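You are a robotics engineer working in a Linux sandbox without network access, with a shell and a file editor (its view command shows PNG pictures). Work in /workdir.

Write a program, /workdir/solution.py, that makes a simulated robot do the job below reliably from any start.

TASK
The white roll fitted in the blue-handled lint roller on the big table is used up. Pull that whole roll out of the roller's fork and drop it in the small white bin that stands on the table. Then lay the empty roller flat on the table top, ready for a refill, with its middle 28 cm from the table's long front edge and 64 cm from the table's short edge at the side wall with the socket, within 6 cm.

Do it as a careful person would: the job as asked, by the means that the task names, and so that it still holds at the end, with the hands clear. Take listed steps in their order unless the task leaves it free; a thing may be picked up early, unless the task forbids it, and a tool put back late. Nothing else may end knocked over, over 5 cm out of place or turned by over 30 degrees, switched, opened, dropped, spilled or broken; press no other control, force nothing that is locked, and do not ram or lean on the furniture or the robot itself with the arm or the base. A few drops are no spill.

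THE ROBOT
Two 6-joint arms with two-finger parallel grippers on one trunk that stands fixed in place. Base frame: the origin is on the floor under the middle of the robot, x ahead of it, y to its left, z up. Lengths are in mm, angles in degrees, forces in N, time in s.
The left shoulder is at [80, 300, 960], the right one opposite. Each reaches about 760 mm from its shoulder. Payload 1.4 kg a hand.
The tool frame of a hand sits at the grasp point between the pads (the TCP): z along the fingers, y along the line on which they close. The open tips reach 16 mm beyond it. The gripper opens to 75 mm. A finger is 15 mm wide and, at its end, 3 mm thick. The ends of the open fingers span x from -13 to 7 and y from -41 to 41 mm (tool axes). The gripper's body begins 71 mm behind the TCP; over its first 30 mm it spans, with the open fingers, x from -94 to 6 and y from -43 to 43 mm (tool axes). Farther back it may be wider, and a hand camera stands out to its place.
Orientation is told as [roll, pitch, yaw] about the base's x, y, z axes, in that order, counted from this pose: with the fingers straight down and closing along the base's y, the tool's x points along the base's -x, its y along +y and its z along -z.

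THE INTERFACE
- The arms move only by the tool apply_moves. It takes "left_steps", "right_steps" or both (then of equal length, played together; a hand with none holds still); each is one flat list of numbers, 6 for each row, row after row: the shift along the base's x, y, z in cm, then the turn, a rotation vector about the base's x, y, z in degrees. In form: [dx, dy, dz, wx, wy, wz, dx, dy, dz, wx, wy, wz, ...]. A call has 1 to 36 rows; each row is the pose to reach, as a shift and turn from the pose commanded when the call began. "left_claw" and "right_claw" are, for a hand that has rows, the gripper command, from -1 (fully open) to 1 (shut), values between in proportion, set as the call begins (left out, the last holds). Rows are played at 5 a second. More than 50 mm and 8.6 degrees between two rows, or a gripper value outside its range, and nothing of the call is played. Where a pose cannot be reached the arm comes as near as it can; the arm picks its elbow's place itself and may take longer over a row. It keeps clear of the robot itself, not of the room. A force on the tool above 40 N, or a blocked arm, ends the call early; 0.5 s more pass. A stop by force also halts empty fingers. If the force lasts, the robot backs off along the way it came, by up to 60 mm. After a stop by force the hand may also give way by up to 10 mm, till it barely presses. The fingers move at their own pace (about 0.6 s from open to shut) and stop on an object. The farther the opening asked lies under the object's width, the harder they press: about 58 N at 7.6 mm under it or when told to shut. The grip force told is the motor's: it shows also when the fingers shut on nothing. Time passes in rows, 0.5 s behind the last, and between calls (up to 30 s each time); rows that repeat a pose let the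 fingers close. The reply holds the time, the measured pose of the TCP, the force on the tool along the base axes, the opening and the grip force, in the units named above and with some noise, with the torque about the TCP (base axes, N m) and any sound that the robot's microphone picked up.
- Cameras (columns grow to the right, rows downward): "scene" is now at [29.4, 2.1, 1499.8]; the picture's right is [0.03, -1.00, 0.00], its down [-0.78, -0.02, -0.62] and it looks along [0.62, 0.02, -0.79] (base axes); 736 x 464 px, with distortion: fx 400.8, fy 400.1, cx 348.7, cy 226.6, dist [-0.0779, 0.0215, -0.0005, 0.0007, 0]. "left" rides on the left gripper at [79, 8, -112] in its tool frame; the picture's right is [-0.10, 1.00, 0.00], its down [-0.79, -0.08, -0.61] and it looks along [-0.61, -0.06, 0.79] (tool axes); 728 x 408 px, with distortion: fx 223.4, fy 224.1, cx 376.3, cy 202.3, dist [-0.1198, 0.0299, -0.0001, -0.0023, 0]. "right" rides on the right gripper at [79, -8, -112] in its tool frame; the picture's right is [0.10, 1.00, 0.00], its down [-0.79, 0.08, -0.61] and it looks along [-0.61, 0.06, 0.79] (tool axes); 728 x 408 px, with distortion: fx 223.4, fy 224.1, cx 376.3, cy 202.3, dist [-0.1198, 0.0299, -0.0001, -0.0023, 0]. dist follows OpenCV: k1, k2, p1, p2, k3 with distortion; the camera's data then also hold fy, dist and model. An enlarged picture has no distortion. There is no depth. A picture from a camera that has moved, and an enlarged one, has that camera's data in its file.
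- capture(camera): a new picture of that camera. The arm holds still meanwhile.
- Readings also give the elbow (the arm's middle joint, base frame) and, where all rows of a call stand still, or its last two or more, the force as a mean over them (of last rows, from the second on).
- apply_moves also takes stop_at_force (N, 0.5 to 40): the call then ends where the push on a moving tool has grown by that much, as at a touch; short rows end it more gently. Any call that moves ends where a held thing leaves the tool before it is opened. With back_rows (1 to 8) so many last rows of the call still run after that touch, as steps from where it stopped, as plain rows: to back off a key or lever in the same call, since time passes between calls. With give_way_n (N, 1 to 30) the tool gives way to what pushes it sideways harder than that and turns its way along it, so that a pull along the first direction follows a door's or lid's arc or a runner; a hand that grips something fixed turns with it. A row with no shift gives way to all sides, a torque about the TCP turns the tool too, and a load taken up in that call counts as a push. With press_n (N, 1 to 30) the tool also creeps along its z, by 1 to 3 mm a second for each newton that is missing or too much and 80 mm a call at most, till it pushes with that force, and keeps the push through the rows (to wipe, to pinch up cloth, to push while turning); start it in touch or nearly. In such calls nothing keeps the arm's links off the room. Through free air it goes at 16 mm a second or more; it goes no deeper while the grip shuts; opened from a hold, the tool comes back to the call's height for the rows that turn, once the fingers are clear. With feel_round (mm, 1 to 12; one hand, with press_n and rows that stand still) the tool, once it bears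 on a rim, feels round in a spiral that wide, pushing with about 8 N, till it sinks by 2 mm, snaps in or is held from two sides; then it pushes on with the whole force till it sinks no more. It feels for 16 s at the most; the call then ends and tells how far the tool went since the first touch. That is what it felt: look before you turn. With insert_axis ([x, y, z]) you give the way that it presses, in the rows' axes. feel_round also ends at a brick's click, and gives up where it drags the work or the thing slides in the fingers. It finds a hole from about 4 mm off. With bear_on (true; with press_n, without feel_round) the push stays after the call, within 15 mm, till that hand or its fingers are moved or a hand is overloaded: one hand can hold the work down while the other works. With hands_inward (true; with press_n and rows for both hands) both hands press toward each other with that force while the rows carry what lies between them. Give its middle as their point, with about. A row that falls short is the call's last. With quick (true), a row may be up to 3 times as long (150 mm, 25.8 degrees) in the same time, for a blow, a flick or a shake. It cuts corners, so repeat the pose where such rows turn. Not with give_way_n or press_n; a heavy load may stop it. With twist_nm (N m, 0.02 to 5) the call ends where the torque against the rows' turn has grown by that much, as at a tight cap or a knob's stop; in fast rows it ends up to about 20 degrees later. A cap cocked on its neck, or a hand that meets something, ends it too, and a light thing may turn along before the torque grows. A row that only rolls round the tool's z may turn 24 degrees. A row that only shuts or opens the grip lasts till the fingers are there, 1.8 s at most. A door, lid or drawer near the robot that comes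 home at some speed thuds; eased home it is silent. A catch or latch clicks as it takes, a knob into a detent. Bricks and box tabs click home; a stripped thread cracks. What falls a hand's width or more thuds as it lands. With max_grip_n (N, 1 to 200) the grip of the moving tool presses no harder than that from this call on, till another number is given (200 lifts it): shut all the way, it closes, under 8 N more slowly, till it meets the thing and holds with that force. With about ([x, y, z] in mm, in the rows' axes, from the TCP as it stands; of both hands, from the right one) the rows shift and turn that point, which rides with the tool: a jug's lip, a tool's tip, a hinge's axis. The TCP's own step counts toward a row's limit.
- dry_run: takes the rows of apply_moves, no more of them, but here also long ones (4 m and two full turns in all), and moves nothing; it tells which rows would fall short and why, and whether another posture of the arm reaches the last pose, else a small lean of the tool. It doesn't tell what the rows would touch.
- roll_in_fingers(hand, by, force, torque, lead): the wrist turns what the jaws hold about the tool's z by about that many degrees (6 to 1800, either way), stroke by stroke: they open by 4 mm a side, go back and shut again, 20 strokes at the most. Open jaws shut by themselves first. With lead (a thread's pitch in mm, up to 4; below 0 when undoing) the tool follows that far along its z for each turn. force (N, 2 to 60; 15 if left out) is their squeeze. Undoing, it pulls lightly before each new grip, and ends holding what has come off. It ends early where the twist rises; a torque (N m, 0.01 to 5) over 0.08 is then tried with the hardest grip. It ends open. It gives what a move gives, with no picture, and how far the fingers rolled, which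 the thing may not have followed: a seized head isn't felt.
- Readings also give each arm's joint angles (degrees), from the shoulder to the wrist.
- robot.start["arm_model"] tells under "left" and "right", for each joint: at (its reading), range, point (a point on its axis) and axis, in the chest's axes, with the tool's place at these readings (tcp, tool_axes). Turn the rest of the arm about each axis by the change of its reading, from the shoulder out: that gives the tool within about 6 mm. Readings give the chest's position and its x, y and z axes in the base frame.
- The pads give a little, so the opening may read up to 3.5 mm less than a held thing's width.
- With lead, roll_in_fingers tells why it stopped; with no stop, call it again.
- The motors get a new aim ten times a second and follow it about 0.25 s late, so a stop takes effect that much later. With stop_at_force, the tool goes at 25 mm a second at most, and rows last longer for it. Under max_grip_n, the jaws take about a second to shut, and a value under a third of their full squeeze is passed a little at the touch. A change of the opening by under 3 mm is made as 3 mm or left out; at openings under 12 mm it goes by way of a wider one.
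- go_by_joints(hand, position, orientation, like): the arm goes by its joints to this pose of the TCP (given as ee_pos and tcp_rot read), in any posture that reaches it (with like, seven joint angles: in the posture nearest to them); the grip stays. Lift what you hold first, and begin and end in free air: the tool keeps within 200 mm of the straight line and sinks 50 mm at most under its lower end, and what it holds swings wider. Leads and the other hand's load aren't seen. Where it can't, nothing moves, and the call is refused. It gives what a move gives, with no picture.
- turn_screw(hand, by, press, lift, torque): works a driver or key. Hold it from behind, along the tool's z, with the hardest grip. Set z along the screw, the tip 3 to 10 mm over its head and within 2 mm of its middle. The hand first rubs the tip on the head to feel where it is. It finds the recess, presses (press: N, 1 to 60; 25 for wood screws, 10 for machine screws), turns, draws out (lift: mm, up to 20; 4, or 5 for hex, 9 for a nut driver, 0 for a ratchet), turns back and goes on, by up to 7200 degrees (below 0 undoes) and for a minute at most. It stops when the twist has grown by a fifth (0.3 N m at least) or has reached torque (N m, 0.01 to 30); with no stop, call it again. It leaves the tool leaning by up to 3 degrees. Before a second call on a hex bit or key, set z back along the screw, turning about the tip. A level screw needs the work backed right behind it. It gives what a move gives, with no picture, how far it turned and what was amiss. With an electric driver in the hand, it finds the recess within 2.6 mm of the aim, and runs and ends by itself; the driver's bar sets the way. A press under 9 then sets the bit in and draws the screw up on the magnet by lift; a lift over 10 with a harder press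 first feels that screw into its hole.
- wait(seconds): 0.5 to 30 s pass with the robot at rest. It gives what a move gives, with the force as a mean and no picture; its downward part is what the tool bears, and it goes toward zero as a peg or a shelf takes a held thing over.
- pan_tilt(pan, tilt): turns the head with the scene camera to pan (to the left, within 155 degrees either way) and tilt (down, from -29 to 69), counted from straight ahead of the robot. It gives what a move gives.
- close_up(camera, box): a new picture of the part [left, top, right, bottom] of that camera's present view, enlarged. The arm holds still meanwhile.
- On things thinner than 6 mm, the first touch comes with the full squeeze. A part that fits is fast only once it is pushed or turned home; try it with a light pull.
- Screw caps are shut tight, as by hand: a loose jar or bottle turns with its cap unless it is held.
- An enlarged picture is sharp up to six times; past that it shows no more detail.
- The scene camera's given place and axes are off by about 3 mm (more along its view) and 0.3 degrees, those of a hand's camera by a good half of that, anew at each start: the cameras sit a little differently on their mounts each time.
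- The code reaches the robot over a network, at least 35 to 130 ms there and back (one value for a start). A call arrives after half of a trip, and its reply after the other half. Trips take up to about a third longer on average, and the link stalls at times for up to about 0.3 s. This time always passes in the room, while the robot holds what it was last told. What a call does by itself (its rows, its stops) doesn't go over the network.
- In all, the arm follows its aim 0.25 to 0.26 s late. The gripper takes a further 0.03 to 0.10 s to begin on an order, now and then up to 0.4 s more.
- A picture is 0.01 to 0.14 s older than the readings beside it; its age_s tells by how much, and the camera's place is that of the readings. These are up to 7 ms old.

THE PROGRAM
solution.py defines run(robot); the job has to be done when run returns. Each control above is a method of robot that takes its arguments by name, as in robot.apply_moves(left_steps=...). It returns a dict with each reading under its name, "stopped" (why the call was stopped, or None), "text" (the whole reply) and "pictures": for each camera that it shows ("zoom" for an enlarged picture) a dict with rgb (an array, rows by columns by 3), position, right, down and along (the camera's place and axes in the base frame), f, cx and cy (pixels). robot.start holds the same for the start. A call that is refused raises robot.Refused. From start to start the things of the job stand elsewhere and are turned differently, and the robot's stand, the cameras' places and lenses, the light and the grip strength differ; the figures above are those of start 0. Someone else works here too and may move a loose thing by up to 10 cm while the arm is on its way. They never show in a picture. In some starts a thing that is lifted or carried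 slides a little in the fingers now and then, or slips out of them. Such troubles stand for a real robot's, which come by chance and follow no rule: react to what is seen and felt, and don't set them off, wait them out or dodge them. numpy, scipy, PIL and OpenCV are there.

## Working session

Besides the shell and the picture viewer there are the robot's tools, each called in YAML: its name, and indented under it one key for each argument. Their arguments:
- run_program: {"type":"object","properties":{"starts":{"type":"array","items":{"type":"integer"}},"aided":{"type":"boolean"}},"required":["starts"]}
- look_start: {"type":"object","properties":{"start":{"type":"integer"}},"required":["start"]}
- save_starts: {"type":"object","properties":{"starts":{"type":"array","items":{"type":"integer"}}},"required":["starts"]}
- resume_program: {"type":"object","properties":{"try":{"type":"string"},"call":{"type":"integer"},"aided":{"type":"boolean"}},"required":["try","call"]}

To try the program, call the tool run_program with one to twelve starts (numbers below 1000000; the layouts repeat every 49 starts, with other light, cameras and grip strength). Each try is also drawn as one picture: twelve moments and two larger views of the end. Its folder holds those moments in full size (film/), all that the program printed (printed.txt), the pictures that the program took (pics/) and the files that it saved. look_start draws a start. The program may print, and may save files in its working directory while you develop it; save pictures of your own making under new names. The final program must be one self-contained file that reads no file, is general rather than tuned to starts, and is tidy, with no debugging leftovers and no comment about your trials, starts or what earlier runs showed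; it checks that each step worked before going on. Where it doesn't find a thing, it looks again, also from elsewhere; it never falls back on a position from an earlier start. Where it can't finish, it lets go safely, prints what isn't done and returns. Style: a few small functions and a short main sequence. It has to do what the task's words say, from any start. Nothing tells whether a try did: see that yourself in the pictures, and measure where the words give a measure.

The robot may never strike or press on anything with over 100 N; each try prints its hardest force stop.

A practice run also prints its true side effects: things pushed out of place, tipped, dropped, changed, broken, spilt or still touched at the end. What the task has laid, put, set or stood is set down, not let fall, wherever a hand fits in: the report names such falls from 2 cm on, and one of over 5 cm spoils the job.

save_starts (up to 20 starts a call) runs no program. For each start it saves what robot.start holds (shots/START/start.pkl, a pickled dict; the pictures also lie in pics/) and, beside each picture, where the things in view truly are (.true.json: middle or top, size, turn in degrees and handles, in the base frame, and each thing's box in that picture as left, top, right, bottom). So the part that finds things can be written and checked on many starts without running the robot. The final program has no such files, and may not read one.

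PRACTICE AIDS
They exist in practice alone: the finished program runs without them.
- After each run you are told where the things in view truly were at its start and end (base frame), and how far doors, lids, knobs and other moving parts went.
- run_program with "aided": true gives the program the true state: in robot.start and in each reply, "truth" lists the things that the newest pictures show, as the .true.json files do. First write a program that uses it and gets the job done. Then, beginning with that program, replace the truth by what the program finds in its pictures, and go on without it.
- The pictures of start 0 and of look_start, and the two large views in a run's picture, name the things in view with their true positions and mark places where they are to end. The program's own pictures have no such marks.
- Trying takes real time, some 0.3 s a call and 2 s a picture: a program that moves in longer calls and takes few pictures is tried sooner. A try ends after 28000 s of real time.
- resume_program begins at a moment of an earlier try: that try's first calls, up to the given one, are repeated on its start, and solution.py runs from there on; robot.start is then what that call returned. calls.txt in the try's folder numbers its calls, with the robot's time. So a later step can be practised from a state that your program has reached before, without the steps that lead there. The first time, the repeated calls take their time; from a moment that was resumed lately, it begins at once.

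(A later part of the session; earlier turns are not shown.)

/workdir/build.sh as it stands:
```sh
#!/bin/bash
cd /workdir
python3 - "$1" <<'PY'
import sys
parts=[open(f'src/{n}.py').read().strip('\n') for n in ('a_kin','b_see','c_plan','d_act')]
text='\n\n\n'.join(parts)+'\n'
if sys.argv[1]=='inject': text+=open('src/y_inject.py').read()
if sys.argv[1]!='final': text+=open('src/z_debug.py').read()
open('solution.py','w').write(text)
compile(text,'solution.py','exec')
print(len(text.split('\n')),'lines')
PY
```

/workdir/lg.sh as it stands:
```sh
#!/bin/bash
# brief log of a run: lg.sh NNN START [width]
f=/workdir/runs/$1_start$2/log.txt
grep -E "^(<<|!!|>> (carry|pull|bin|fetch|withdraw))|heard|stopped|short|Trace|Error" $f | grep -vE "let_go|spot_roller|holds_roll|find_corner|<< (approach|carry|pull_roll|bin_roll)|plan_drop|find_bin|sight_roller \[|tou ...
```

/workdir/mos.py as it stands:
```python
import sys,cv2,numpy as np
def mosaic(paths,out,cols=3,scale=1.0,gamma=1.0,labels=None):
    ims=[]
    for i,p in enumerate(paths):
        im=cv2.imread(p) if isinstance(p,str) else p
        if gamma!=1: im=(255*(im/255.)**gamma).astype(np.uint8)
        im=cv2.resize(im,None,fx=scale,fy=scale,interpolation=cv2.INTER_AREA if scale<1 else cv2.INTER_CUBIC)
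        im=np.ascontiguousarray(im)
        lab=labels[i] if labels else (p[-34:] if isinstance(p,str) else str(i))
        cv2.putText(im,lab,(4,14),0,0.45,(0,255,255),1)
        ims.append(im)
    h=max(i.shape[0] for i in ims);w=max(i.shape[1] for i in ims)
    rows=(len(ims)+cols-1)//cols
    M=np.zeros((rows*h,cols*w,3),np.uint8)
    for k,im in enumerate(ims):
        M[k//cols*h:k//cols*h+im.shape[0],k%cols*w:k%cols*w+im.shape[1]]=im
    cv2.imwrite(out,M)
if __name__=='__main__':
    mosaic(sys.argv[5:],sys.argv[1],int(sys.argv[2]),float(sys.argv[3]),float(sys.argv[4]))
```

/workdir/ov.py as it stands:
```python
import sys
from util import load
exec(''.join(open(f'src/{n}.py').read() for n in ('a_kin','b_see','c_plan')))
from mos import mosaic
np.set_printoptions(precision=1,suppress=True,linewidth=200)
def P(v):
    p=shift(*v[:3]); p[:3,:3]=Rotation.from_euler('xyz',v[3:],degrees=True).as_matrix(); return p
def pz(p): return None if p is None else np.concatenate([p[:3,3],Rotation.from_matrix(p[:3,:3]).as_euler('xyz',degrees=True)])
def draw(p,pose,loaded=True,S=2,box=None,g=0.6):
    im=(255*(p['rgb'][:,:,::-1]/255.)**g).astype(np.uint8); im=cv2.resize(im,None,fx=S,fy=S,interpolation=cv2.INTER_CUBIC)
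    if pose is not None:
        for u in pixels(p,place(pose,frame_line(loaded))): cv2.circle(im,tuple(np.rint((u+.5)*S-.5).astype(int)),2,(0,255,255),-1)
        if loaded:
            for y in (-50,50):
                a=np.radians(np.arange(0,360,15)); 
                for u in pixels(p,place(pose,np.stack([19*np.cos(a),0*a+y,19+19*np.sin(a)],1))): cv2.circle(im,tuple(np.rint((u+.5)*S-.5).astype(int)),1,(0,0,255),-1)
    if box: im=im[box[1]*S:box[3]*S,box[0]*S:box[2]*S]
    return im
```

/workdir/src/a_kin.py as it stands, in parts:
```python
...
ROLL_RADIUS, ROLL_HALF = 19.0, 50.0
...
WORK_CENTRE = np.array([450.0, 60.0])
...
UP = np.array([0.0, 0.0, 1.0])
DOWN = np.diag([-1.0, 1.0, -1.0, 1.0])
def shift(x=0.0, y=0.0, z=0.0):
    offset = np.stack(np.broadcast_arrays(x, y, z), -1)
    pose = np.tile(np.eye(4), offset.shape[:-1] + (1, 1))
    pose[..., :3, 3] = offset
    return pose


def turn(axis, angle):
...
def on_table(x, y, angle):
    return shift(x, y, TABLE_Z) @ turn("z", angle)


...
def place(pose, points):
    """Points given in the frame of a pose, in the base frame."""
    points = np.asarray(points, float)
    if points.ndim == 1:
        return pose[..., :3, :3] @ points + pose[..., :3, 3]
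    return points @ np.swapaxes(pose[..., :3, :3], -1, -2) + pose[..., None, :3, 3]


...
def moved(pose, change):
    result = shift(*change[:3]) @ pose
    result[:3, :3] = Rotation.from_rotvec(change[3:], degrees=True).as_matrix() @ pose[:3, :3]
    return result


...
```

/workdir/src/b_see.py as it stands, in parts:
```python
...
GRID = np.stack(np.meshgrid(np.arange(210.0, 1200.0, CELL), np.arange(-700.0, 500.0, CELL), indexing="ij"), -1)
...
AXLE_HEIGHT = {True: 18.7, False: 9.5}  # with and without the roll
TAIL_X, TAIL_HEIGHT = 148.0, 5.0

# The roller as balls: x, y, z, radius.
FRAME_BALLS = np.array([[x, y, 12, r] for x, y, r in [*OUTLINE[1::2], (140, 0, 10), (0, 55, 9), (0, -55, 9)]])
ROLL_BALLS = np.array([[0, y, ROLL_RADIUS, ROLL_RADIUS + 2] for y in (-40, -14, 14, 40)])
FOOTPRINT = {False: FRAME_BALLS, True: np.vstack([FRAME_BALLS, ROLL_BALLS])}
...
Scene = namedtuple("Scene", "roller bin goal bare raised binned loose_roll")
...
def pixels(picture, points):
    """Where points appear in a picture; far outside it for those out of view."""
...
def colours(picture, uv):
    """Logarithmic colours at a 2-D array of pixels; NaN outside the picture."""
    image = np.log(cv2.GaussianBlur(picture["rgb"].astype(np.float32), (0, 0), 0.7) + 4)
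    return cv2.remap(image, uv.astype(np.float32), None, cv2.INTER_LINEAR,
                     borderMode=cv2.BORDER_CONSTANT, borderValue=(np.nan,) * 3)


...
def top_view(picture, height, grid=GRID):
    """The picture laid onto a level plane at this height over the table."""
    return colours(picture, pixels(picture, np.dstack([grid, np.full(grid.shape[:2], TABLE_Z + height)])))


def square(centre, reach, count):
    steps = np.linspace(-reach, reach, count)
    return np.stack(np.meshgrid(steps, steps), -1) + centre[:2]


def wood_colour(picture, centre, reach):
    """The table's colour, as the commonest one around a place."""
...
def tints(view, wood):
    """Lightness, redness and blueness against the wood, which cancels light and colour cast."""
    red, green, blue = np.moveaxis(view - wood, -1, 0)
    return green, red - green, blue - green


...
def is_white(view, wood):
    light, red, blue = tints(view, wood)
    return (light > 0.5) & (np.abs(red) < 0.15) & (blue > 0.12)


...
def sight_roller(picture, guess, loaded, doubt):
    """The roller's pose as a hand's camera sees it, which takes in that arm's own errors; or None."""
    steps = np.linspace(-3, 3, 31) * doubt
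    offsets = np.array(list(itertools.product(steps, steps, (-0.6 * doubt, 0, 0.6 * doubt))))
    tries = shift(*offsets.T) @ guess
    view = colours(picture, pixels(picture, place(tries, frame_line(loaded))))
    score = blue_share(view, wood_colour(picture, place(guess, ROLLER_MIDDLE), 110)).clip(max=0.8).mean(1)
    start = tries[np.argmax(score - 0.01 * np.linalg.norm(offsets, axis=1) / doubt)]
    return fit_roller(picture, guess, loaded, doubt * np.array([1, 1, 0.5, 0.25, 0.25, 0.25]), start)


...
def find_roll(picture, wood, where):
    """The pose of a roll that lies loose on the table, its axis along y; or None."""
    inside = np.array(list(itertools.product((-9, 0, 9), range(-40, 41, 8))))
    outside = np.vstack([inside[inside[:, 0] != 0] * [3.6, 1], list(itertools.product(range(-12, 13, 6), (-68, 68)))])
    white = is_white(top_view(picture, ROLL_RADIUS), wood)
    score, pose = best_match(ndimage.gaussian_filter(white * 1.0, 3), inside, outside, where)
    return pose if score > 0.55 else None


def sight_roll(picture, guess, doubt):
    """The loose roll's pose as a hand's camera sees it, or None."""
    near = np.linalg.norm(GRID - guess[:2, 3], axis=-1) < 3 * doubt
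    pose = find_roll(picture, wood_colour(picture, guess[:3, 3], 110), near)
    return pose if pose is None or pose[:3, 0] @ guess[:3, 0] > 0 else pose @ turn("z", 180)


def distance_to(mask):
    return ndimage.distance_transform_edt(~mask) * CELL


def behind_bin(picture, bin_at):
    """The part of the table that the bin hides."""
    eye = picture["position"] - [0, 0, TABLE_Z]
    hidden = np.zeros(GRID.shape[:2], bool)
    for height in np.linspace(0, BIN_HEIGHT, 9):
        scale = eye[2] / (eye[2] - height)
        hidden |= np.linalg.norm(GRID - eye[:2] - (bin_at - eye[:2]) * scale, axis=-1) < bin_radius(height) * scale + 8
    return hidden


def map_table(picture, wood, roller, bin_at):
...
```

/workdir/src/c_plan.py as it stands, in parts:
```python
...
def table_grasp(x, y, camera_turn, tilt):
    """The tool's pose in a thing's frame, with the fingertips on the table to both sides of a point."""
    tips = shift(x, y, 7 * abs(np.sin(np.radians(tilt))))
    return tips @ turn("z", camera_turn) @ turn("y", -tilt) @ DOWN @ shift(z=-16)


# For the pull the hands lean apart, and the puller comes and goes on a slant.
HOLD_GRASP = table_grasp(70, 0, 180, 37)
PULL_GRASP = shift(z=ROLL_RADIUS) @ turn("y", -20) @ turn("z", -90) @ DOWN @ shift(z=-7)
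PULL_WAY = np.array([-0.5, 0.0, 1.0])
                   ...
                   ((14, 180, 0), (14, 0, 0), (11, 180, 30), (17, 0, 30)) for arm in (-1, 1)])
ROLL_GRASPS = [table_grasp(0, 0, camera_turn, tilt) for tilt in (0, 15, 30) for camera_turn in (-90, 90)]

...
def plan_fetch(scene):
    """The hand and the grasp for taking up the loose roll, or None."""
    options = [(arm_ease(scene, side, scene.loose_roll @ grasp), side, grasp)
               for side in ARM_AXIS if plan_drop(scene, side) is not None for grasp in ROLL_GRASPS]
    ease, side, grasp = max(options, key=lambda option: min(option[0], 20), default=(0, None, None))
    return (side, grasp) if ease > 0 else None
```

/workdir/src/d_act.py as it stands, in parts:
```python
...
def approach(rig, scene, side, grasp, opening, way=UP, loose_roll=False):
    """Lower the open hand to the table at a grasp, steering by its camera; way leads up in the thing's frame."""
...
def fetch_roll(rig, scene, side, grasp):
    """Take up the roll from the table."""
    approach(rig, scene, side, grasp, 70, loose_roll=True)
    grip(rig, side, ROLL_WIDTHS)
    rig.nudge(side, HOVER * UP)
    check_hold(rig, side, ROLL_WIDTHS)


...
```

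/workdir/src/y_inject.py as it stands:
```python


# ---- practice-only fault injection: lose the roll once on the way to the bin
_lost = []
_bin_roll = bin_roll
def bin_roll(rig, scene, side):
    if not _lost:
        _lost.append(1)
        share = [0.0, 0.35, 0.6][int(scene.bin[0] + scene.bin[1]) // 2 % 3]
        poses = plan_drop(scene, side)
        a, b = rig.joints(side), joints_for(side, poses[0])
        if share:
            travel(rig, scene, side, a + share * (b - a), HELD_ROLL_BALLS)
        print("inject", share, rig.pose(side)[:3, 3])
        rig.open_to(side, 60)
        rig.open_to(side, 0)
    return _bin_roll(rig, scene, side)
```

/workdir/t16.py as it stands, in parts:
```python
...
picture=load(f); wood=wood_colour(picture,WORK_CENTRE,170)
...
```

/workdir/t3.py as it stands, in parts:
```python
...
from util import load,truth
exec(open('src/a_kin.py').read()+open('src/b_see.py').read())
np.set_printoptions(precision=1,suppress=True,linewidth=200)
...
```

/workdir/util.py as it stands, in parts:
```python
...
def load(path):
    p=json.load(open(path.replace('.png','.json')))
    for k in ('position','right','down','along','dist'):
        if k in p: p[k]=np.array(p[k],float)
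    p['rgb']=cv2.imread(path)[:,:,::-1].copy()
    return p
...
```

View /tmp/m.png

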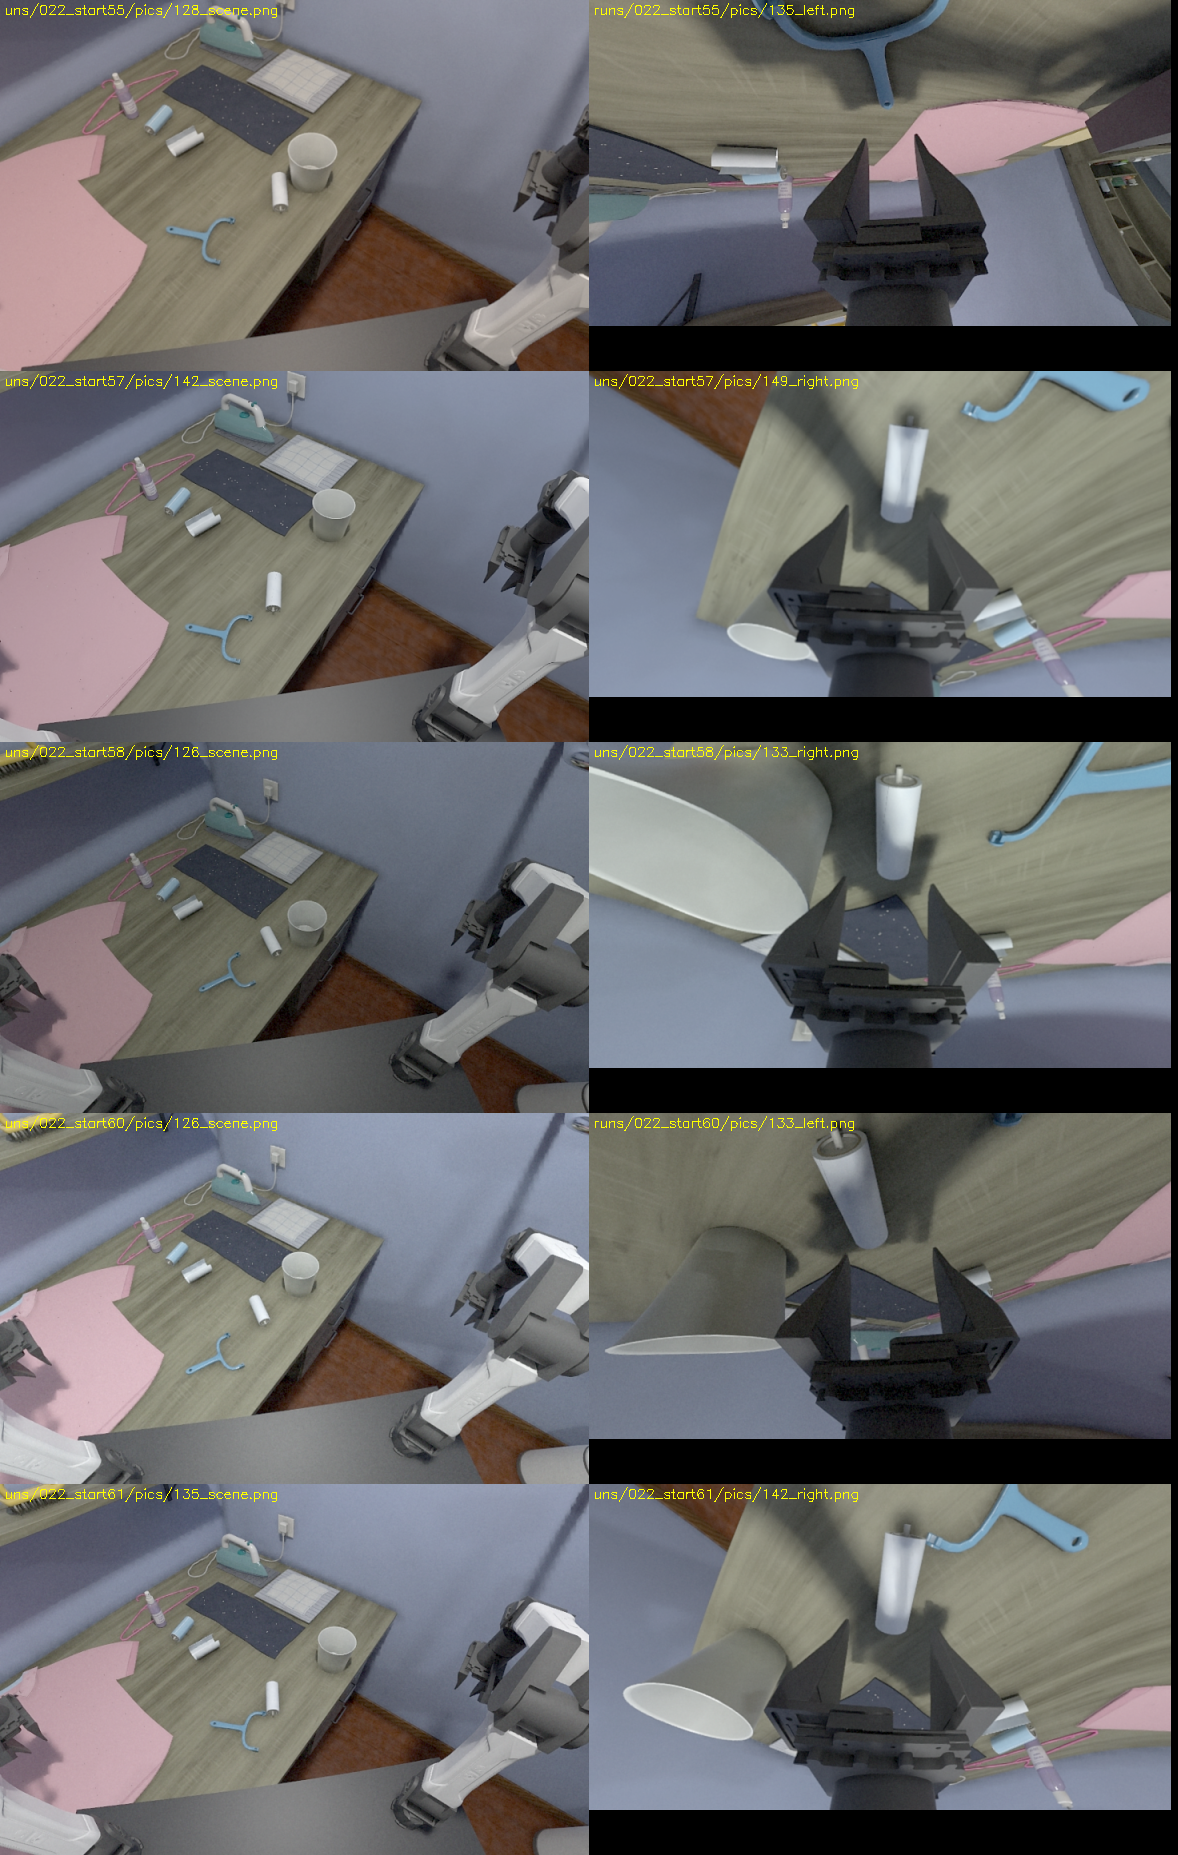

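```bash
cd /workdir && grep -B3 -A2 'stopped' runs/022_start58/log.txt | cut -c1-330 | head -12; grep -h sight_roll\  runs/022*/log.txt | sort | cut -c1-60| uniq -c | head -20; cat > t19.py <<'E'
exec(open('ov.py').read())
import glob
cases=[(57,'149_right',(448,-56,80)),(58,'133_right',(504,-46,105)),(60,'133_left',(520,-10,105)),(61,'142_right',(452,-48,85))]
ims=[]
for s,n,g in cases:
    p=load(f'runs/022_start{s}/pics/{n}.png'); guess=on_table(*g)
    w=wood_colour(p,guess[:3,3],110)
    grid=square(guess[:3,3],100,201)
    v=top_view(p,30,grid); l,r,b=tints(v,w)
    ims+= [np.nan_to_num(np.exp(v)).clip(0,255).astype(np.uint8)[:,:,::-1]]+[cv2.cvtColor(np.nan_to_num(x).clip(0,255).astype(np.uint8),cv2.COLOR_GRAY2BGR) for x in (l*128+64,r*400+128,b*400+64,is_white(v,w)*255.)]
    print(s,pz(sight_roll(p,guess,14)))
mosaic(ims,'/tmp/m.png',5,1.2,1)
E
python3 t19.py
```

```text
  #87 97.5 l 2 [-8.3  5.4 -4.2  1.4  1.6  0.1] -> [377.  116.1 775.7] [ -2.4 -37.7 -70.6] F [ 0.1 -0.2 18.6] gap 17.5  
  #88 98.2 r 1 [ 2.4 -2.   6.3  0.1 -0.3 -0.3] -> [411.2  40.3 787.8] [20.2  0.8 20.5] F [-4.9  0.3 -8.8] gap 38.0  
  #89 99.2 l 2 [-8.3  5.4 -3.9  1.4  1.6  0.1] -> [376.6 117.1 774.9] [ -2.5 -37.6 -70.4] F [ 0.4 -1.4 21.3] gap 17.5  
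  #90 100.1 r 1 [ 2.3 -2.   6.3  0.1 -0.3 -0.3] -> [412.3  42.  792.9] [21.   0.7 20.6] F [4.8 2.6 1.8] gap 38.0 stopped in row 1 (left hand): the force on the tool passed its limit at 40 N (the readings are from after the stop); the commanded pose is now the measured one ['heard: pop', 'stopped in row 1 (left hand): the force o
  #91 101.7 r 5 [ 15.6 -49.8  63.6  -0.5  -0.3   0.3] -> [423.2  -9.8 840. ] [19.7  2.3 20.5] F [-0.3 -0.3 -2.9] gap 38.0  
  #92 102.4 l 1 [ 0.   0.   0.   0.  -0.1 -0. ] -> [381.9 112.5 780.2] [ -1.7 -39.1 -71. ] F [-0.8 -0.3  1.2] gap 17.5  
      1 << sight_roll None 0.7s
     35 << sight_roll None 0.8s
      4 << sight_roll None 0.9s
57 None
58 None
60 None
61 None
```

View /tmp/m.png

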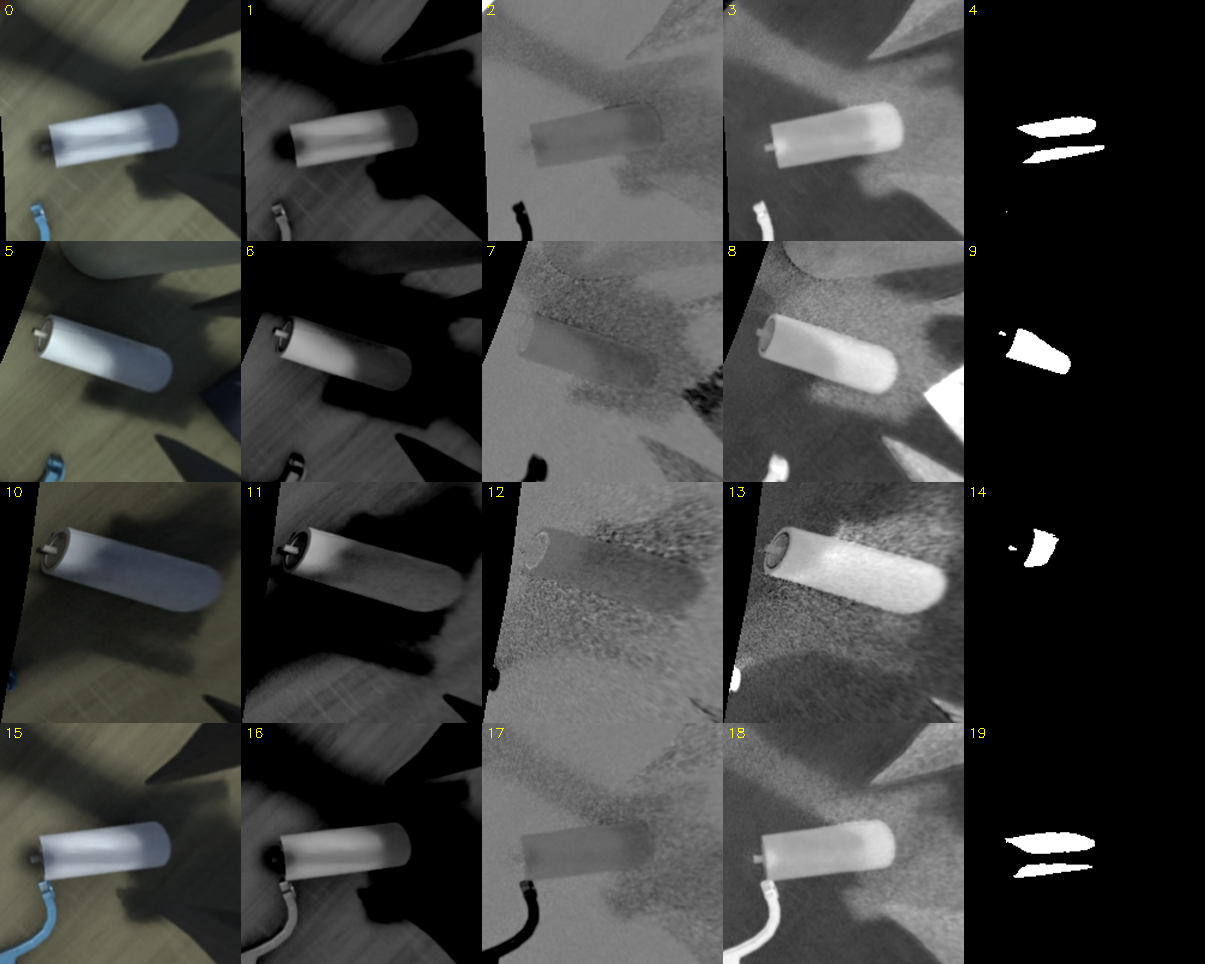

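```bash
cd /workdir && python3 - <<'E'
p='src/b_see.py'; s=open(p).read()
old=s[s.index('def sight_roll(picture'):s.index('def distance_to(')]
new='''def sight_roll(picture, guess, doubt):
    """The loose roll's pose as a hand's camera sees it, from its outline in light and shade; or None."""
    uv = np.dstack(np.meshgrid(*map(np.arange, picture["rgb"].shape[1::-1])))
    light, red, blue = tints(colours(picture, uv), wood_colour(picture, guess[:3, 3], 110))
    labels, _ = ndimage.label(ndimage.binary_opening((blue > 0.15) & (light + 2 * blue > 0.35) & (red > -0.25), iterations=3))
    expected = pixels(picture, place(guess, ROLL_RIMS * [1.5, 1, 1])).astype(np.int32)
    hits = labels[(cv2.fillConvexPoly(np.zeros(labels.shape), cv2.convexHull(expected), 1) > 0) & (labels > 0)]
    if not len(hits):
        return None
    directions = turn("z", np.arange(0, 360, 15))[:, 0, :2].T
    outline = (uv[labels == np.bincount(hits).argmax()] @ directions).max(0)

    def misfit(change):
        model = (pixels(picture, place(moved(guess, change), ROLL_RIMS)) @ directions).max(0)
        return np.concatenate([np.arcsinh((model - outline) / 2), change / (doubt * SIGHT_SPREAD)])

    fit = least_squares(misfit, np.zeros(6))
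    return moved(guess, fit.x) if np.mean(np.abs(fit.fun[:-6]) < 1.4) > 0.6 else None


'''
s=s.replace(old,new)
s=s.replace('doubt * np.array([1, 1, 0.5, 0.25, 0.25, 0.25]), start)','doubt * SIGHT_SPREAD, start)')
s=s.replace('''TAIL_X, TAIL_HEIGHT = 148.0, 5.0
''','''TAIL_X, TAIL_HEIGHT = 148.0, 5.0
ROLL_RIMS = np.array([place(shift(0, y, ROLL_RADIUS) @ turn("y", a), ROLL_RADIUS * UP)
                      for y in (-ROLL_HALF, ROLL_HALF) for a in range(0, 360, 15)])
SIGHT_SPREAD = np.array([1, 1, 0.5, 0.25, 0.25, 0.25])  # of a thing's place and turn, for each mm of doubt
''')
s=s.replace('white = is_white(top_view(picture, ROLL_RADIUS), wood)','white = is_white(top_view(picture, 1.7 * ROLL_RADIUS), wood)')
open(p,'w').write(s)
E
cat > t19.py <<'E'
exec(open('ov.py').read())
import glob
cases=[(57,'149_right',(448,-56,80),'142'),(58,'133_right',(504,-46,105),'126'),(60,'133_left',(520,-10,105),'126'),(61,'142_right',(452,-48,85),'135')]
ims=[]
for s,n,g,sc in cases:
    p=load(f'runs/022_start{s}/pics/{sc}_scene.png')
    guess=find_roll(p,wood_colour(p,WORK_CENTRE,170),np.linalg.norm(GRID-g[:2],axis=-1)<100)
    p=load(f'runs/022_start{s}/pics/{n}.png')
    r=sight_roll(p,guess,14)
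    print(s,pz(guess),pz(r))
    im=draw(p,None)
    for pose,c in ((guess,(0,0,255)),(r,(0,255,0))):
        if pose is not None:
            for u in pixels(p,place(pose,ROLL_RIMS)): cv2.circle(im,tuple(np.rint((u+.5)*2-.5).astype(int)),1,c,-1)
    ims.append(im[:460,560:1000])
mosaic(ims,'/tmp/m.png',4,0.9,1)
E
python3 t19.py
```

```text
57 [440. -54. 760.   0.   0.  80.] [442.3 -42.3 756.4   0.9   0.4  79.7]
58 [496. -44. 760.   0.   0. 105.] [496.4 -48.8 753.5   1.   -0.2 106.5]
60 [512. -10. 760.   0.   0. 105.] [517.9 -37.6 775.3   0.1  -0.5 106.9]
61 [444. -48. 760.   0.   0.  85.] [437.1 -40.6 761.1   1.1   0.3  82.7]
```

View /tmp/m.png

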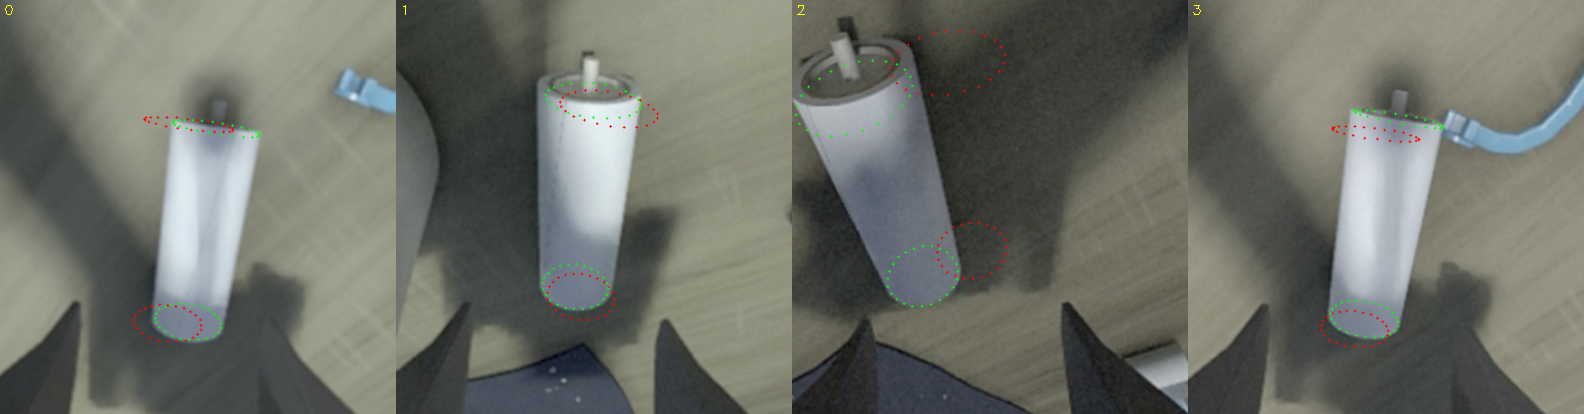

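```bash
cd /workdir && python3 - <<'E'
p='src/c_plan.py'; s=open(p).read()
s=s.replace('''# For the pull the hands lean apart''','''def roll_grasp(camera_turn, tilt, lean):
    """The tool's pose in the roll's frame, leaning about its axis, with the lower fingertip on the table."""
    at_axis = shift(z=ROLL_RADIUS) @ turn("y", lean) @ turn("z", camera_turn) @ turn("y", -tilt) @ DOWN
    lowest = place(at_axis, list(itertools.product((-7, 7), (-29, 29), [0])))[:, 2].min()
    return at_axis @ shift(z=lowest / -at_axis[2, 2] - 16)


# For the pull the hands lean apart''')
s=s.replace('''PULL_GRASP = shift(z=ROLL_RADIUS) @ turn("y", -20) @ turn("z", -90) @ DOWN @ shift(z=-7)''','''PULL_GRASP = roll_grasp(-90, 0, -20)''')
s=s.replace('''ROLL_GRASPS = [table_grasp(0, 0, camera_turn, tilt) for tilt in (0, 15, 30) for camera_turn in (-90, 90)]''',
'''ROLL_GRASPS = [roll_grasp(camera_turn, tilt, lean)
               for tilt in (0, 15, 30) for lean in (0, -20, 20) for camera_turn in (-90, 90)]''')
open(p,'w').write(s)
p='src/d_act.py'; s=open(p).read()
s=s.replace('approach(rig, scene, side, grasp, 70, loose_roll=True)','approach(rig, scene, side, grasp, 56, loose_roll=True)')
open(p,'w').write(s)
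E
cat > t18.py <<'E'
exec(open('ov.py').read())
print(pz(PULL_GRASP), pz(shift(z=ROLL_RADIUS) @ turn("y", -20) @ turn("z", -90) @ DOWN @ shift(z=-7)))
big=np.full(GRID.shape[:2],500.)
for b in ((571,-170),(480,-60),(643,-254)):
  print(b)
  for x in range(640,319,-40):
    row=''
    for y in range(160,-261,-40):
        sc=Scene(None,np.array(b,float),None,big,big,False,None)
        if np.hypot(x-b[0],y-b[1])<70: row+=' BB'; continue
        row+=' %2d'%sum(plan_fetch(sc._replace(loose_roll=on_table(x,y,h))) is not None for h in (70,90,110,130,0,40))
    print(x,row)
E
python3 t18.py
```

```text
[ -2.2   0.   25.  160.    0.   90. ] [ -2.4   0.   25.6 160.    0.   90. ]
(571, -170)
640   6  5  5  1  0  0  0  0 BB  0  0
600   6  6  6  6  6  2  0 BB BB BB  0
560   6  6  6  6  6  6  3 BB BB BB  0
520   6  6  6  6  6  6  5  0 BB BB  4
480   6  6  6  6  6  6  6  6  3  4  6
440   6  6  6  6  6  6  6  6  6  6  6
400   6  6  6  6  6  6  6  6  6  6  6
360   6  6  6  6  6  6  6  6  6  6  6
320   6  6  6  6  6  6  6  6  6  6  6
(480, -60)
640   6  5  5  0  0  0  3  3  5  6  6
600   6  6  6  5  0  0  1  3  6  6  6
560   6  6  6  4  1  0  0  3  5  6  6
520   6  6  6  5  0 BB BB  0  4  6  6
480   6  6  6  5 BB BB BB BB  5  6  6
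440   6  6  6  6  0 BB BB  0  6  6  6
400   6  6  6  6  6  3  0  5  6  6  6
360   6  6  6  6  6  6  6  6  6  6  6
320   6  6  6  6  6  6  6  6  6  6  6
(643, -254)
640   0  0  0  0  0  1  4  2  1 BB BB
600   0  0  0  0  3  6  6  6  4 BB BB
560   0  0  3  6  6  6  6  6  6  6  1
520   0  4  6  6  6  6  6  6  6  6  6
480   4  6  6  6  6  6  6  6  6  6  6
440   6  6  6  6  6  6  6  6  6  6  6
400   6  6  6  6  6  6  6  6  6  6  6
360   6  6  6  6  6  6  6  6  6  6  6
320   6  6  6  6  6  6  6  6  6  6  6
```

```bash
cd /workdir && ./build.sh inject
```

```text
1056 lines
```

run_program:
  starts: [55,58,60,61]
  aided: true

```text
start 55: the program ran to its end; ended at 280 s after 211 calls; force stops 0; side effects: none; picture: runs/023_start55/film.png
truly, at the start (base frame, mm): blue lint roller middle [494.0, 106.0, 774.0], turned 107.0 degrees; table bin middle [571.0, -170.0, 820.0], turned -30.0 degrees; clothes care table top [618.0, 300.0, 760.0], turned -45.0 degrees; blue roller drum middle [424.0, 84.0, 779.0], turned to 0.0 degrees (shut 0.0, open 360.0); polo shirt middle [464.0, 649.0, 762.0], its own corners (two of the hem, then the upper outer ends) [[77.0, 613.0, 762.0], [428.0, 260.0, 762.0], [844.0, 487.0, 761.0], [303.0, 1029.0, 761.0]], the middle of its top edge [686.0, 870.0, 762.0], 100% lying open; blue roller's outer sheet middle [749.0, 170.0, 780.0], its own corners [[734.0, 218.0, 807.0], [788.0, 136.0, 807.0], [758.0, 116.0, 802.0], [704.0, 199.0, 802.0]], 48% lying open
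truly, at the end (base frame, mm): blue lint roller middle [600.0, 24.0, 768.0], turned 119.0 degrees; blue roller's fitted roll middle [486.0, -172.0, 816.0], turned 106.0 degrees; table bin middle [478.0, -166.0, 820.0], turned -30.0 degrees; clothes care table top [618.0, 300.0, 760.0], turned -45.0 degrees; polo shirt middle [464.0, 649.0, 762.0], its own corners (two of the hem, then the upper outer ends) [[77.0, 613.0, 762.0], [428.0, 260.0, 762.0], [844.0, 487.0, 761.0], [303.0, 1029.0, 761.0]], the middle of its top edge [686.0, 870.0, 762.0], 100% lying open; blue roller drum middle [486.0, -172.0, 816.0], turned to -28.4 degrees (shut 0.0, open 360.0)
truly, parts that move: blue roller drum turns from 0 (shut) to 360 (open) degrees: 0 at the start, -33.7 to 0.2 on the way, -28.4 at the end; wrapped refill drum turns from 0 (shut) to 360 (open) degrees: 0 at the start, 0 to 0 on the way, 0 at the end; fabric spray pump slides from 0 (shut) to 5 (open) mm: -0 at the start, -0 to -0 on the way, -0 at the end; top care table drawer slides from 0 (shut) to 359 (open) mm: 0 at the start, 0 to 0 on the way, 0 at the end
Step broken off: stopped in row 9 (left hand): the held thing left the tool; the commanded pose is now the measured one
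inject 0.6 [496.8 -77.5 908.4]
Step broken off: the right hand does not hold its thing

start 58: the program ran to its end; ended at 227 s after 187 calls; force stops 0; side effects: none; picture: runs/023_start58/film.png
truly, at the start (base frame, mm): blue lint roller middle [431.0, 148.0, 774.0], turned -140.0 degrees; table bin middle [504.0, -166.0, 820.0], turned -56.0 degrees; clothes care table top [547.0, 371.0, 760.0], turned -45.0 degrees; blue roller drum middle [478.0, 92.0, 779.0], turned to 0.0 degrees (shut 0.0, open 360.0); blue roller's outer sheet middle [679.0, 240.0, 780.0], its own corners [[664.0, 289.0, 807.0], [717.0, 207.0, 807.0], [687.0, 187.0, 802.0], [634.0, 269.0, 802.0]], 48% lying open; wrapped refill drum middle [788.0, 329.0, 779.0], turned to 0.0 degrees (shut 0.0, open 360.0); wrapped refill roll middle [788.0, 329.0, 779.0], turned -30.0 degrees; refill wrapper middle [788.0, 329.0, 780.0], its own corners [[745.0, 351.0, 799.0], [830.0, 302.0, 799.0], [829.0, 301.0, 799.0], [744.0, 350.0, 799.0]], 37% lying open; polo shirt middle [394.0, 719.0, 762.0], its own corners (two of the hem, then the upper outer ends) [[6.0, 684.0, 762.0], [358.0, 331.0, 762.0], [774.0, 558.0, 761.0], [233.0, 1100.0, 761.0]], the middle of its top edge [615.0, 940.0, 762.0], 100% lying open
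truly, at the end (base frame, mm): blue lint roller middle [521.0, 88.0, 768.0], turned 140.0 degrees; blue roller's fitted roll middle [514.0, -171.0, 817.0], turned 131.0 degrees; table bin middle [504.0, -166.0, 820.0], turned -56.0 degrees; clothes care table top [547.0, 371.0, 760.0], turned -45.0 degrees; polo shirt middle [394.0, 719.0, 762.0], its own corners (two of the hem, then the upper outer ends) [[6.0, 684.0, 762.0], [358.0, 331.0, 762.0], [774.0, 558.0, 761.0], [233.0, 1100.0, 761.0]], the middle of its top edge [615.0, 940.0, 762.0], 100% lying open; blue roller drum middle [514.0, -171.0, 817.0], turned to 39.0 degrees (shut 0.0, open 360.0)
truly, parts that move: blue roller drum turns from 0 (shut) to 360 (open) degrees: 0 at the start, -12.5 to 39 on the way, 39 at the end; wrapped refill drum turns from 0 (shut) to 360 (open) degrees: 0 at the start, 0 to 0 on the way, 0 at the end; top care table drawer slides from 0 (shut) to 359 (open) mm: 0 at the start, 0 to 0 on the way, 0 at the end; fabric spray pump slides from 0 (shut) to 5 (open) mm: -0 at the start, -0 to -0 on the way, -0 at the end
inject 0.35 [486.9 -47.9 884.2]
Step broken off: the right hand does not hold its thing

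start 60: the program ran to its end; ended at 223 s after 181 calls; force stops 0; side effects: none; picture: runs/023_start60/film.png
truly, at the start (base frame, mm): blue lint roller middle [395.0, 182.0, 774.0], turned -103.0 degrees; table bin middle [600.0, -163.0, 820.0], turned 120.0 degrees; clothes care table top [583.0, 335.0, 760.0], turned -45.0 degrees; blue roller drum middle [467.0, 166.0, 779.0], turned to 0.0 degrees (shut 0.0, open 360.0); blue roller's outer sheet middle [714.0, 205.0, 780.0], its own corners [[699.0, 254.0, 807.0], [752.0, 171.0, 807.0], [722.0, 152.0, 802.0], [669.0, 234.0, 802.0]], 48% lying open; polo shirt middle [429.0, 684.0, 762.0], its own corners (two of the hem, then the upper outer ends) [[42.0, 649.0, 762.0], [393.0, 295.0, 762.0], [809.0, 522.0, 761.0], [268.0, 1064.0, 761.0]], the middle of its top edge [650.0, 905.0, 762.0], 100% lying open; wrapped refill drum middle [824.0, 293.0, 779.0], turned to 0.0 degrees (shut 0.0, open 360.0); refill wrapper middle [824.0, 293.0, 780.0], its own corners [[780.0, 316.0, 799.0], [865.0, 267.0, 799.0], [864.0, 265.0, 799.0], [779.0, 314.0, 799.0]], 37% lying open
truly, at the end (base frame, mm): blue lint roller middle [553.0, 63.0, 768.0], turned -159.0 degrees; blue roller's fitted roll middle [613.0, -158.0, 816.0], turned 124.0 degrees; table bin middle [602.0, -158.0, 820.0], turned 117.0 degrees; clothes care table top [583.0, 335.0, 760.0], turned -45.0 degrees; polo shirt middle [429.0, 684.0, 762.0], its own corners (two of the hem, then the upper outer ends) [[42.0, 649.0, 762.0], [393.0, 295.0, 762.0], [809.0, 522.0, 761.0], [268.0, 1064.0, 761.0]], the middle of its top edge [650.0, 905.0, 762.0], 100% lying open
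truly, parts that move: blue roller drum turns from 0 (shut) to 360 (open) degrees: 0 at the start, -6.6 to 12 on the way, 12 at the end; wrapped refill drum turns from 0 (shut) to 360 (open) degrees: 0 at the start, 0 to 0 on the way, 0 at the end; top care table drawer slides from 0 (shut) to 359 (open) mm: 0 at the start, 0 to 0 on the way, 0 at the end; fabric spray pump slides from 0 (shut) to 5 (open) mm: -0 at the start, -0 to -0 on the way, -0 at the end
inject 0.35 [492.7  -6.1 879.9]
Step broken off: the right hand does not hold its thing

start 61: the program ran to its end; ended at 233 s after 183 calls; force stops 0; side effects: none; picture: runs/023_start61/film.png
truly, at the start (base frame, mm): blue lint roller middle [415.0, 8.0, 774.0], turned 77.0 degrees; blue roller's fitted roll middle [343.0, 24.0, 779.0], turned 77.0 degrees; table bin middle [559.0, -274.0, 820.0], turned -29.0 degrees; clothes care table top [547.0, 300.0, 760.0], turned -45.0 degrees; blue roller drum middle [343.0, 24.0, 779.0], turned to 0.0 degrees (shut 0.0, open 360.0); blue roller's outer sheet middle [679.0, 170.0, 780.0], its own corners [[664.0, 218.0, 807.0], [717.0, 136.0, 807.0], [687.0, 116.0, 802.0], [634.0, 199.0, 802.0]], 48% lying open; polo shirt middle [394.0, 649.0, 762.0], its own corners (two of the hem, then the upper outer ends) [[6.0, 613.0, 762.0], [358.0, 260.0, 762.0], [774.0, 487.0, 761.0], [233.0, 1029.0, 761.0]], the middle of its top edge [615.0, 870.0, 762.0], 100% lying open; wrapped refill drum middle [788.0, 258.0, 779.0], turned to 0.0 degrees (shut 0.0, open 360.0); refill wrapper middle [788.0, 258.0, 780.0], its own corners [[745.0, 281.0, 799.0], [830.0, 232.0, 799.0], [829.0, 230.0, 799.0], [744.0, 279.0, 799.0]], 37% lying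 open; top care table drawer middle [750.0, -278.0, 618.0], slid to 0.0 (shut 0.0, open 359.0)
truly, at the end (base frame, mm): blue lint roller middle [514.0, 27.0, 768.0], turned 170.0 degrees; blue roller's fitted roll middle [574.0, -275.0, 818.0], turned 173.0 degrees; table bin middle [560.0, -274.0, 820.0], turned -29.0 degrees; clothes care table top [547.0, 300.0, 760.0], turned -45.0 degrees; polo shirt middle [394.0, 649.0, 762.0], its own corners (two of the hem, then the upper outer ends) [[6.0, 613.0, 762.0], [358.0, 260.0, 762.0], [774.0, 487.0, 761.0], [233.0, 1029.0, 761.0]], the middle of its top edge [615.0, 870.0, 762.0], 100% lying open; blue roller drum middle [574.0, -275.0, 818.0], turned to -61.0 degrees (shut 0.0, open 360.0)
truly, parts that move: blue roller drum turns from 0 (shut) to 360 (open) degrees: 0 at the start, -61.1 to 0 on the way, -61 at the end; wrapped refill drum turns from 0 (shut) to 360 (open) degrees: 0 at the start, 0 to 0 on the way, 0 at the end; top care table drawer slides from 0 (shut) to 359 (open) mm: 0 at the start, 0 to 0 on the way, 0 at the end; fabric spray pump slides from 0 (shut) to 5 (open) mm: -0 at the start, -0 to -0 on the way, -0 at the end
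inject 0.35 [408.1 -91.3 875.5]
Step broken off: the right hand does not hold its thing
```

```bash
cd /workdir && ./lg.sh 023 55 170; grep -E "^      T|^>> (carry|pull|bin|fetch)" runs/023_start55/log.txt | sed -E "s/.*\('bin', ([^]]*\]).*/bin \1/" | uniq | head -30
```

```text
<< look Scene(rol [426.6  83.   17.7] loaded True mid [496.2 105.1] bin [ 576. -170.] goal [593.   25.2] binned False loose None)
<< plan_to_work_place Carry(left grasp [ 70.    0.   17.4 180.   30.  180. ] to mid [445. 150.] hd 70 n 9)
>> carry []
  #22 30.0 l gap 0.0 stopped in row 9 (left hand): the held thing left the tool; the commanded pose is now the measured one ['stopped in row 9 (left hand): the held thing
!! carry Trouble('stopped in row 9 (left hand): the held thing left the tool; the commanded pose is now the measured one')
<< look Scene(rol [406.8  75.3  48. ] loaded True mid [455.7 129.6] bin [ 576. -170.] goal [593.   25.2] binned False loose None)
<< plan_to_work_place Carry(left grasp [ 70.   0.  16. 180.   0.  -0.] to mid [430. 150.] hd 70 n 9)
>> carry []
<< look Scene(rol [408.1  77.6  69.9] loaded True mid [433.2 146.2] bin [ 576. -170.] goal [593.   25.2] binned False loose None)
>> pull_roll []
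  #117 148.9 r gap 38.0  ['heard: pop']
>> bin_roll ['right']
  #125 168.4 r gap 60.0  ['heard: thud']
!! bin_roll Trouble('the right hand does not hold its thing')
<< find_roll [536. -74. 760.   0.   0.  75.]
<< look Scene(rol [405.9  76.6  70.1] loaded False mid [430.7 145.3] bin [ 492. -150.] goal [593.   25.2] binned False loose [536. -74. 760.   0.   0.  75.])
<< plan_fetch (left, [   2.6    4.4   26.2 -157.2   28.   101.2])
>> fetch_roll ['left']
<< sight_roll [532.8 -90.3 766.1   3.6  -0.4  80.6]
<< sight_roll [530.4 -89.5 767.2   3.7  -0.5  81.2]
<< fetch_roll None
>> bin_roll ['left']
<< look Scene(rol [406.   76.6  70.2] loaded False mid [430.7 145.3] bin [ 482. -166.] goal [593.   25.2] binned True loose None)
<< plan_to_goal Carry(right grasp [ 68.1   0.   16.9 180.   38.  180. ] to mid [593.   25.2] hd 30 n 14)
>> carry []
<< look Scene(rol [538.3 -12.9  29.6] loaded False mid [601.8  23.3] bin [ 482. -166.] goal [593.   25.2] binned True loose None)
bin [571.0, -170.0, 820.0]
>> carry []
bin [571.0, -170.0, 820.0]
>> carry []
bin [571.0, -170.0, 820.0]
>> pull_roll []
bin [571.0, -170.0, 820.0]
bin [487.0, -149.0, 820.0]
>> bin_roll ['right']
bin [487.0, -149.0, 820.0]
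>> fetch_roll ['left']
bin [487.0, -149.0, 820.0]
bin [480.0, -164.0, 820.0]
>> bin_roll ['left']
bin [478.0, -167.0, 820.0]
bin [478.0, -166.0, 820.0]
>> carry []
bin [478.0, -166.0, 820.0]
```

```bash
cd /workdir && cat > moved.py <<'E'
import re,glob,sys,ast,numpy as np
for f in sorted(glob.glob('runs/0[12]*/log.txt')):
    L=open(f).read().split('\n'); last={}
    for i,l in enumerate(L):
        if l.startswith('      T'):
            for m in re.finditer(r"\('(\w+)', (\[[^]]*\])",l):
                n,c=m[1],np.array(ast.literal_eval(m[2]))
                if n=='bin' and n in last and np.linalg.norm(c-last[n][0])>25:
                    print(f,n,last[n][0],c)
                    for k in L[last[n][1]:i]:
                        if k.startswith('  #') or k.startswith('>>'): print('   ',re.sub(r'\[[^]]*\] ->','->',k)[:70])
                last[n]=(c,i)
E
python3 moved.py | awk 'NR<70' | cut -c1-90
```

```text
runs/018_start4/log.txt bin [ 543. -219.  820.] [ 541. -142.  820.]
    >> carry []
    >> approach ['right']
      #7 11.9 r 5 -> [ 298.5 -539.5  942.2] [ -0.3  -9.6 -44.7] F [ 2.7 -1
      #8 16.2 r 18 -> [ 509.  -177.4  966.2] [ -3.  -27.3  -1.4] F [-7.8 -
      #9 19.2 r 12 -> [497.6  55.3 862.2] [ -0.1 -34.7  13.3] F [-8.5 -8.4
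      #10 -1.0 capture {'camera': 'right'}
runs/020_start29/log.txt bin [442.  36. 820.] [427. -31. 820.]
      #48 62.3 l 2 -> [301.7 242.2 795.2] [  2.7 -38.  -84.5] F [ 0.6 -1.6
      #49 63.1 l 1 -> [299.5 242.1 792.7] [  2.3 -37.9 -84.2] F [-0.3 -0.6
      #50 64.0 l 1 -> [299.2 241.9 789.2] [  2.2 -37.9 -84.2] F [ 0.  -1.2
      #51 64.8 l 1 -> [299.5 242.  785.5] [  2.3 -37.9 -84.2] F [0.4 0.9 1
      #52 65.7 l 1 -> [299.7 241.8 781.3] [  2.2 -37.9 -84.2] F [-0.1 -0.7
      #53 66.5 l 1 -> [300.4 242.2 777.5] [  2.3 -37.9 -84.2] F [ 0.9 -1. 
      #54 67.4 l 1 -> [300.3 241.3 776. ] [  2.3 -38.  -84.3] F [-1.2  0.8
      #55 68.3 l 1 -> [300.3 240.8 775.7] [  2.2 -38.3 -84.1] F [-2.7  1.1
      #56 69.1 l 1 -> [299.8 240.8 776.4] [  2.1 -38.3 -84. ] F [ 2.8  1. 
      #57 71.0 l 5 -> [300.4 240.6 776.2] [  2.4 -38.3 -84.3] F [3.2 1.2 0
      #58 72.2 l 3 -> [299.6 241.9 775.5] [  2.3 -37.9 -84.2] F [0.4 1.2 9
    >> approach ['right']
      #59 74.1 r 5 -> [ 297.2 -538.1  942.3] [  0.   -9.8 -44.8] F [ 1.  -
      #60 78.4 r 18 -> [ 453.4 -134.2  938.7] [ 13.8  -7.  -10.3] F [-1.4 
      #61 81.6 r 13 -> [317.2 127.4 868.5] [19.8 -0.2 10.3] F [-6.1 -7.3 -
      #62 -1.0 capture {'camera': 'right'}
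runs/023_start55/log.txt bin [ 571. -170.  820.] [ 487. -149.  820.]
      #78 108.9 l 2 -> [431.1 148.6 795.9] [  -0.1  -36.8 -108.1] F [-0.1 
      #79 109.7 l 1 -> [427.6 149.9 791.3] [  -0.6  -36.7 -107.8] F [ 4.3 
      #80 110.5 l 1 -> [428.  149.8 788.5] [  -0.5  -36.7 -107.8] F [0.3 0
      #81 111.3 l 1 -> [428.3 149.8 784.3] [  -0.5  -36.7 -107.8] F [-0.2 
      #82 112.1 l 1 -> [428.9 149.9 780.6] [  -0.6  -36.7 -107.8] F [-0.6 
      #83 112.9 l 1 -> [427.7 150.  777.1] [  -0.6  -36.7 -107.7] F [0.3 0
      #84 113.7 l 1 -> [428.2 150.5 776.6] [  -0.5  -36.7 -107.7] F [-1.4 
      #85 114.5 l 1 -> [428.4 150.3 776.1] [  -0.5  -36.7 -107.8] F [-2.5 
      #86 115.3 l 1 -> [427.8 150.8 776.9] [  -0.7  -36.7 -107.6] F [-0.5 
      #87 117.1 l 5 -> [426.5 151.2 776.9] [  -1.   -36.7 -107.3] F [-0.6 
      #88 118.5 l 4 -> [426.7 152.4 774.9] [  -1.2  -36.3 -107.1] F [-1.8 
    >> approach ['right']
      #89 120.3 r 5 -> [ 299.2 -538.3  941.7] [ -0.3  -9.7 -45.1] F [-0.3 
      #90 124.5 r 18 -> [ 441.2 -131.3  924.4] [ 15.9  -5.4 -27.1] F [-2.4
      #91 126.9 r 9 -> [392.1  36.2 870.4] [ 19.9  -0.2 -20.1] F [-2.1 -2.
      #92 -1.0 capture {'camera': 'right'}
```

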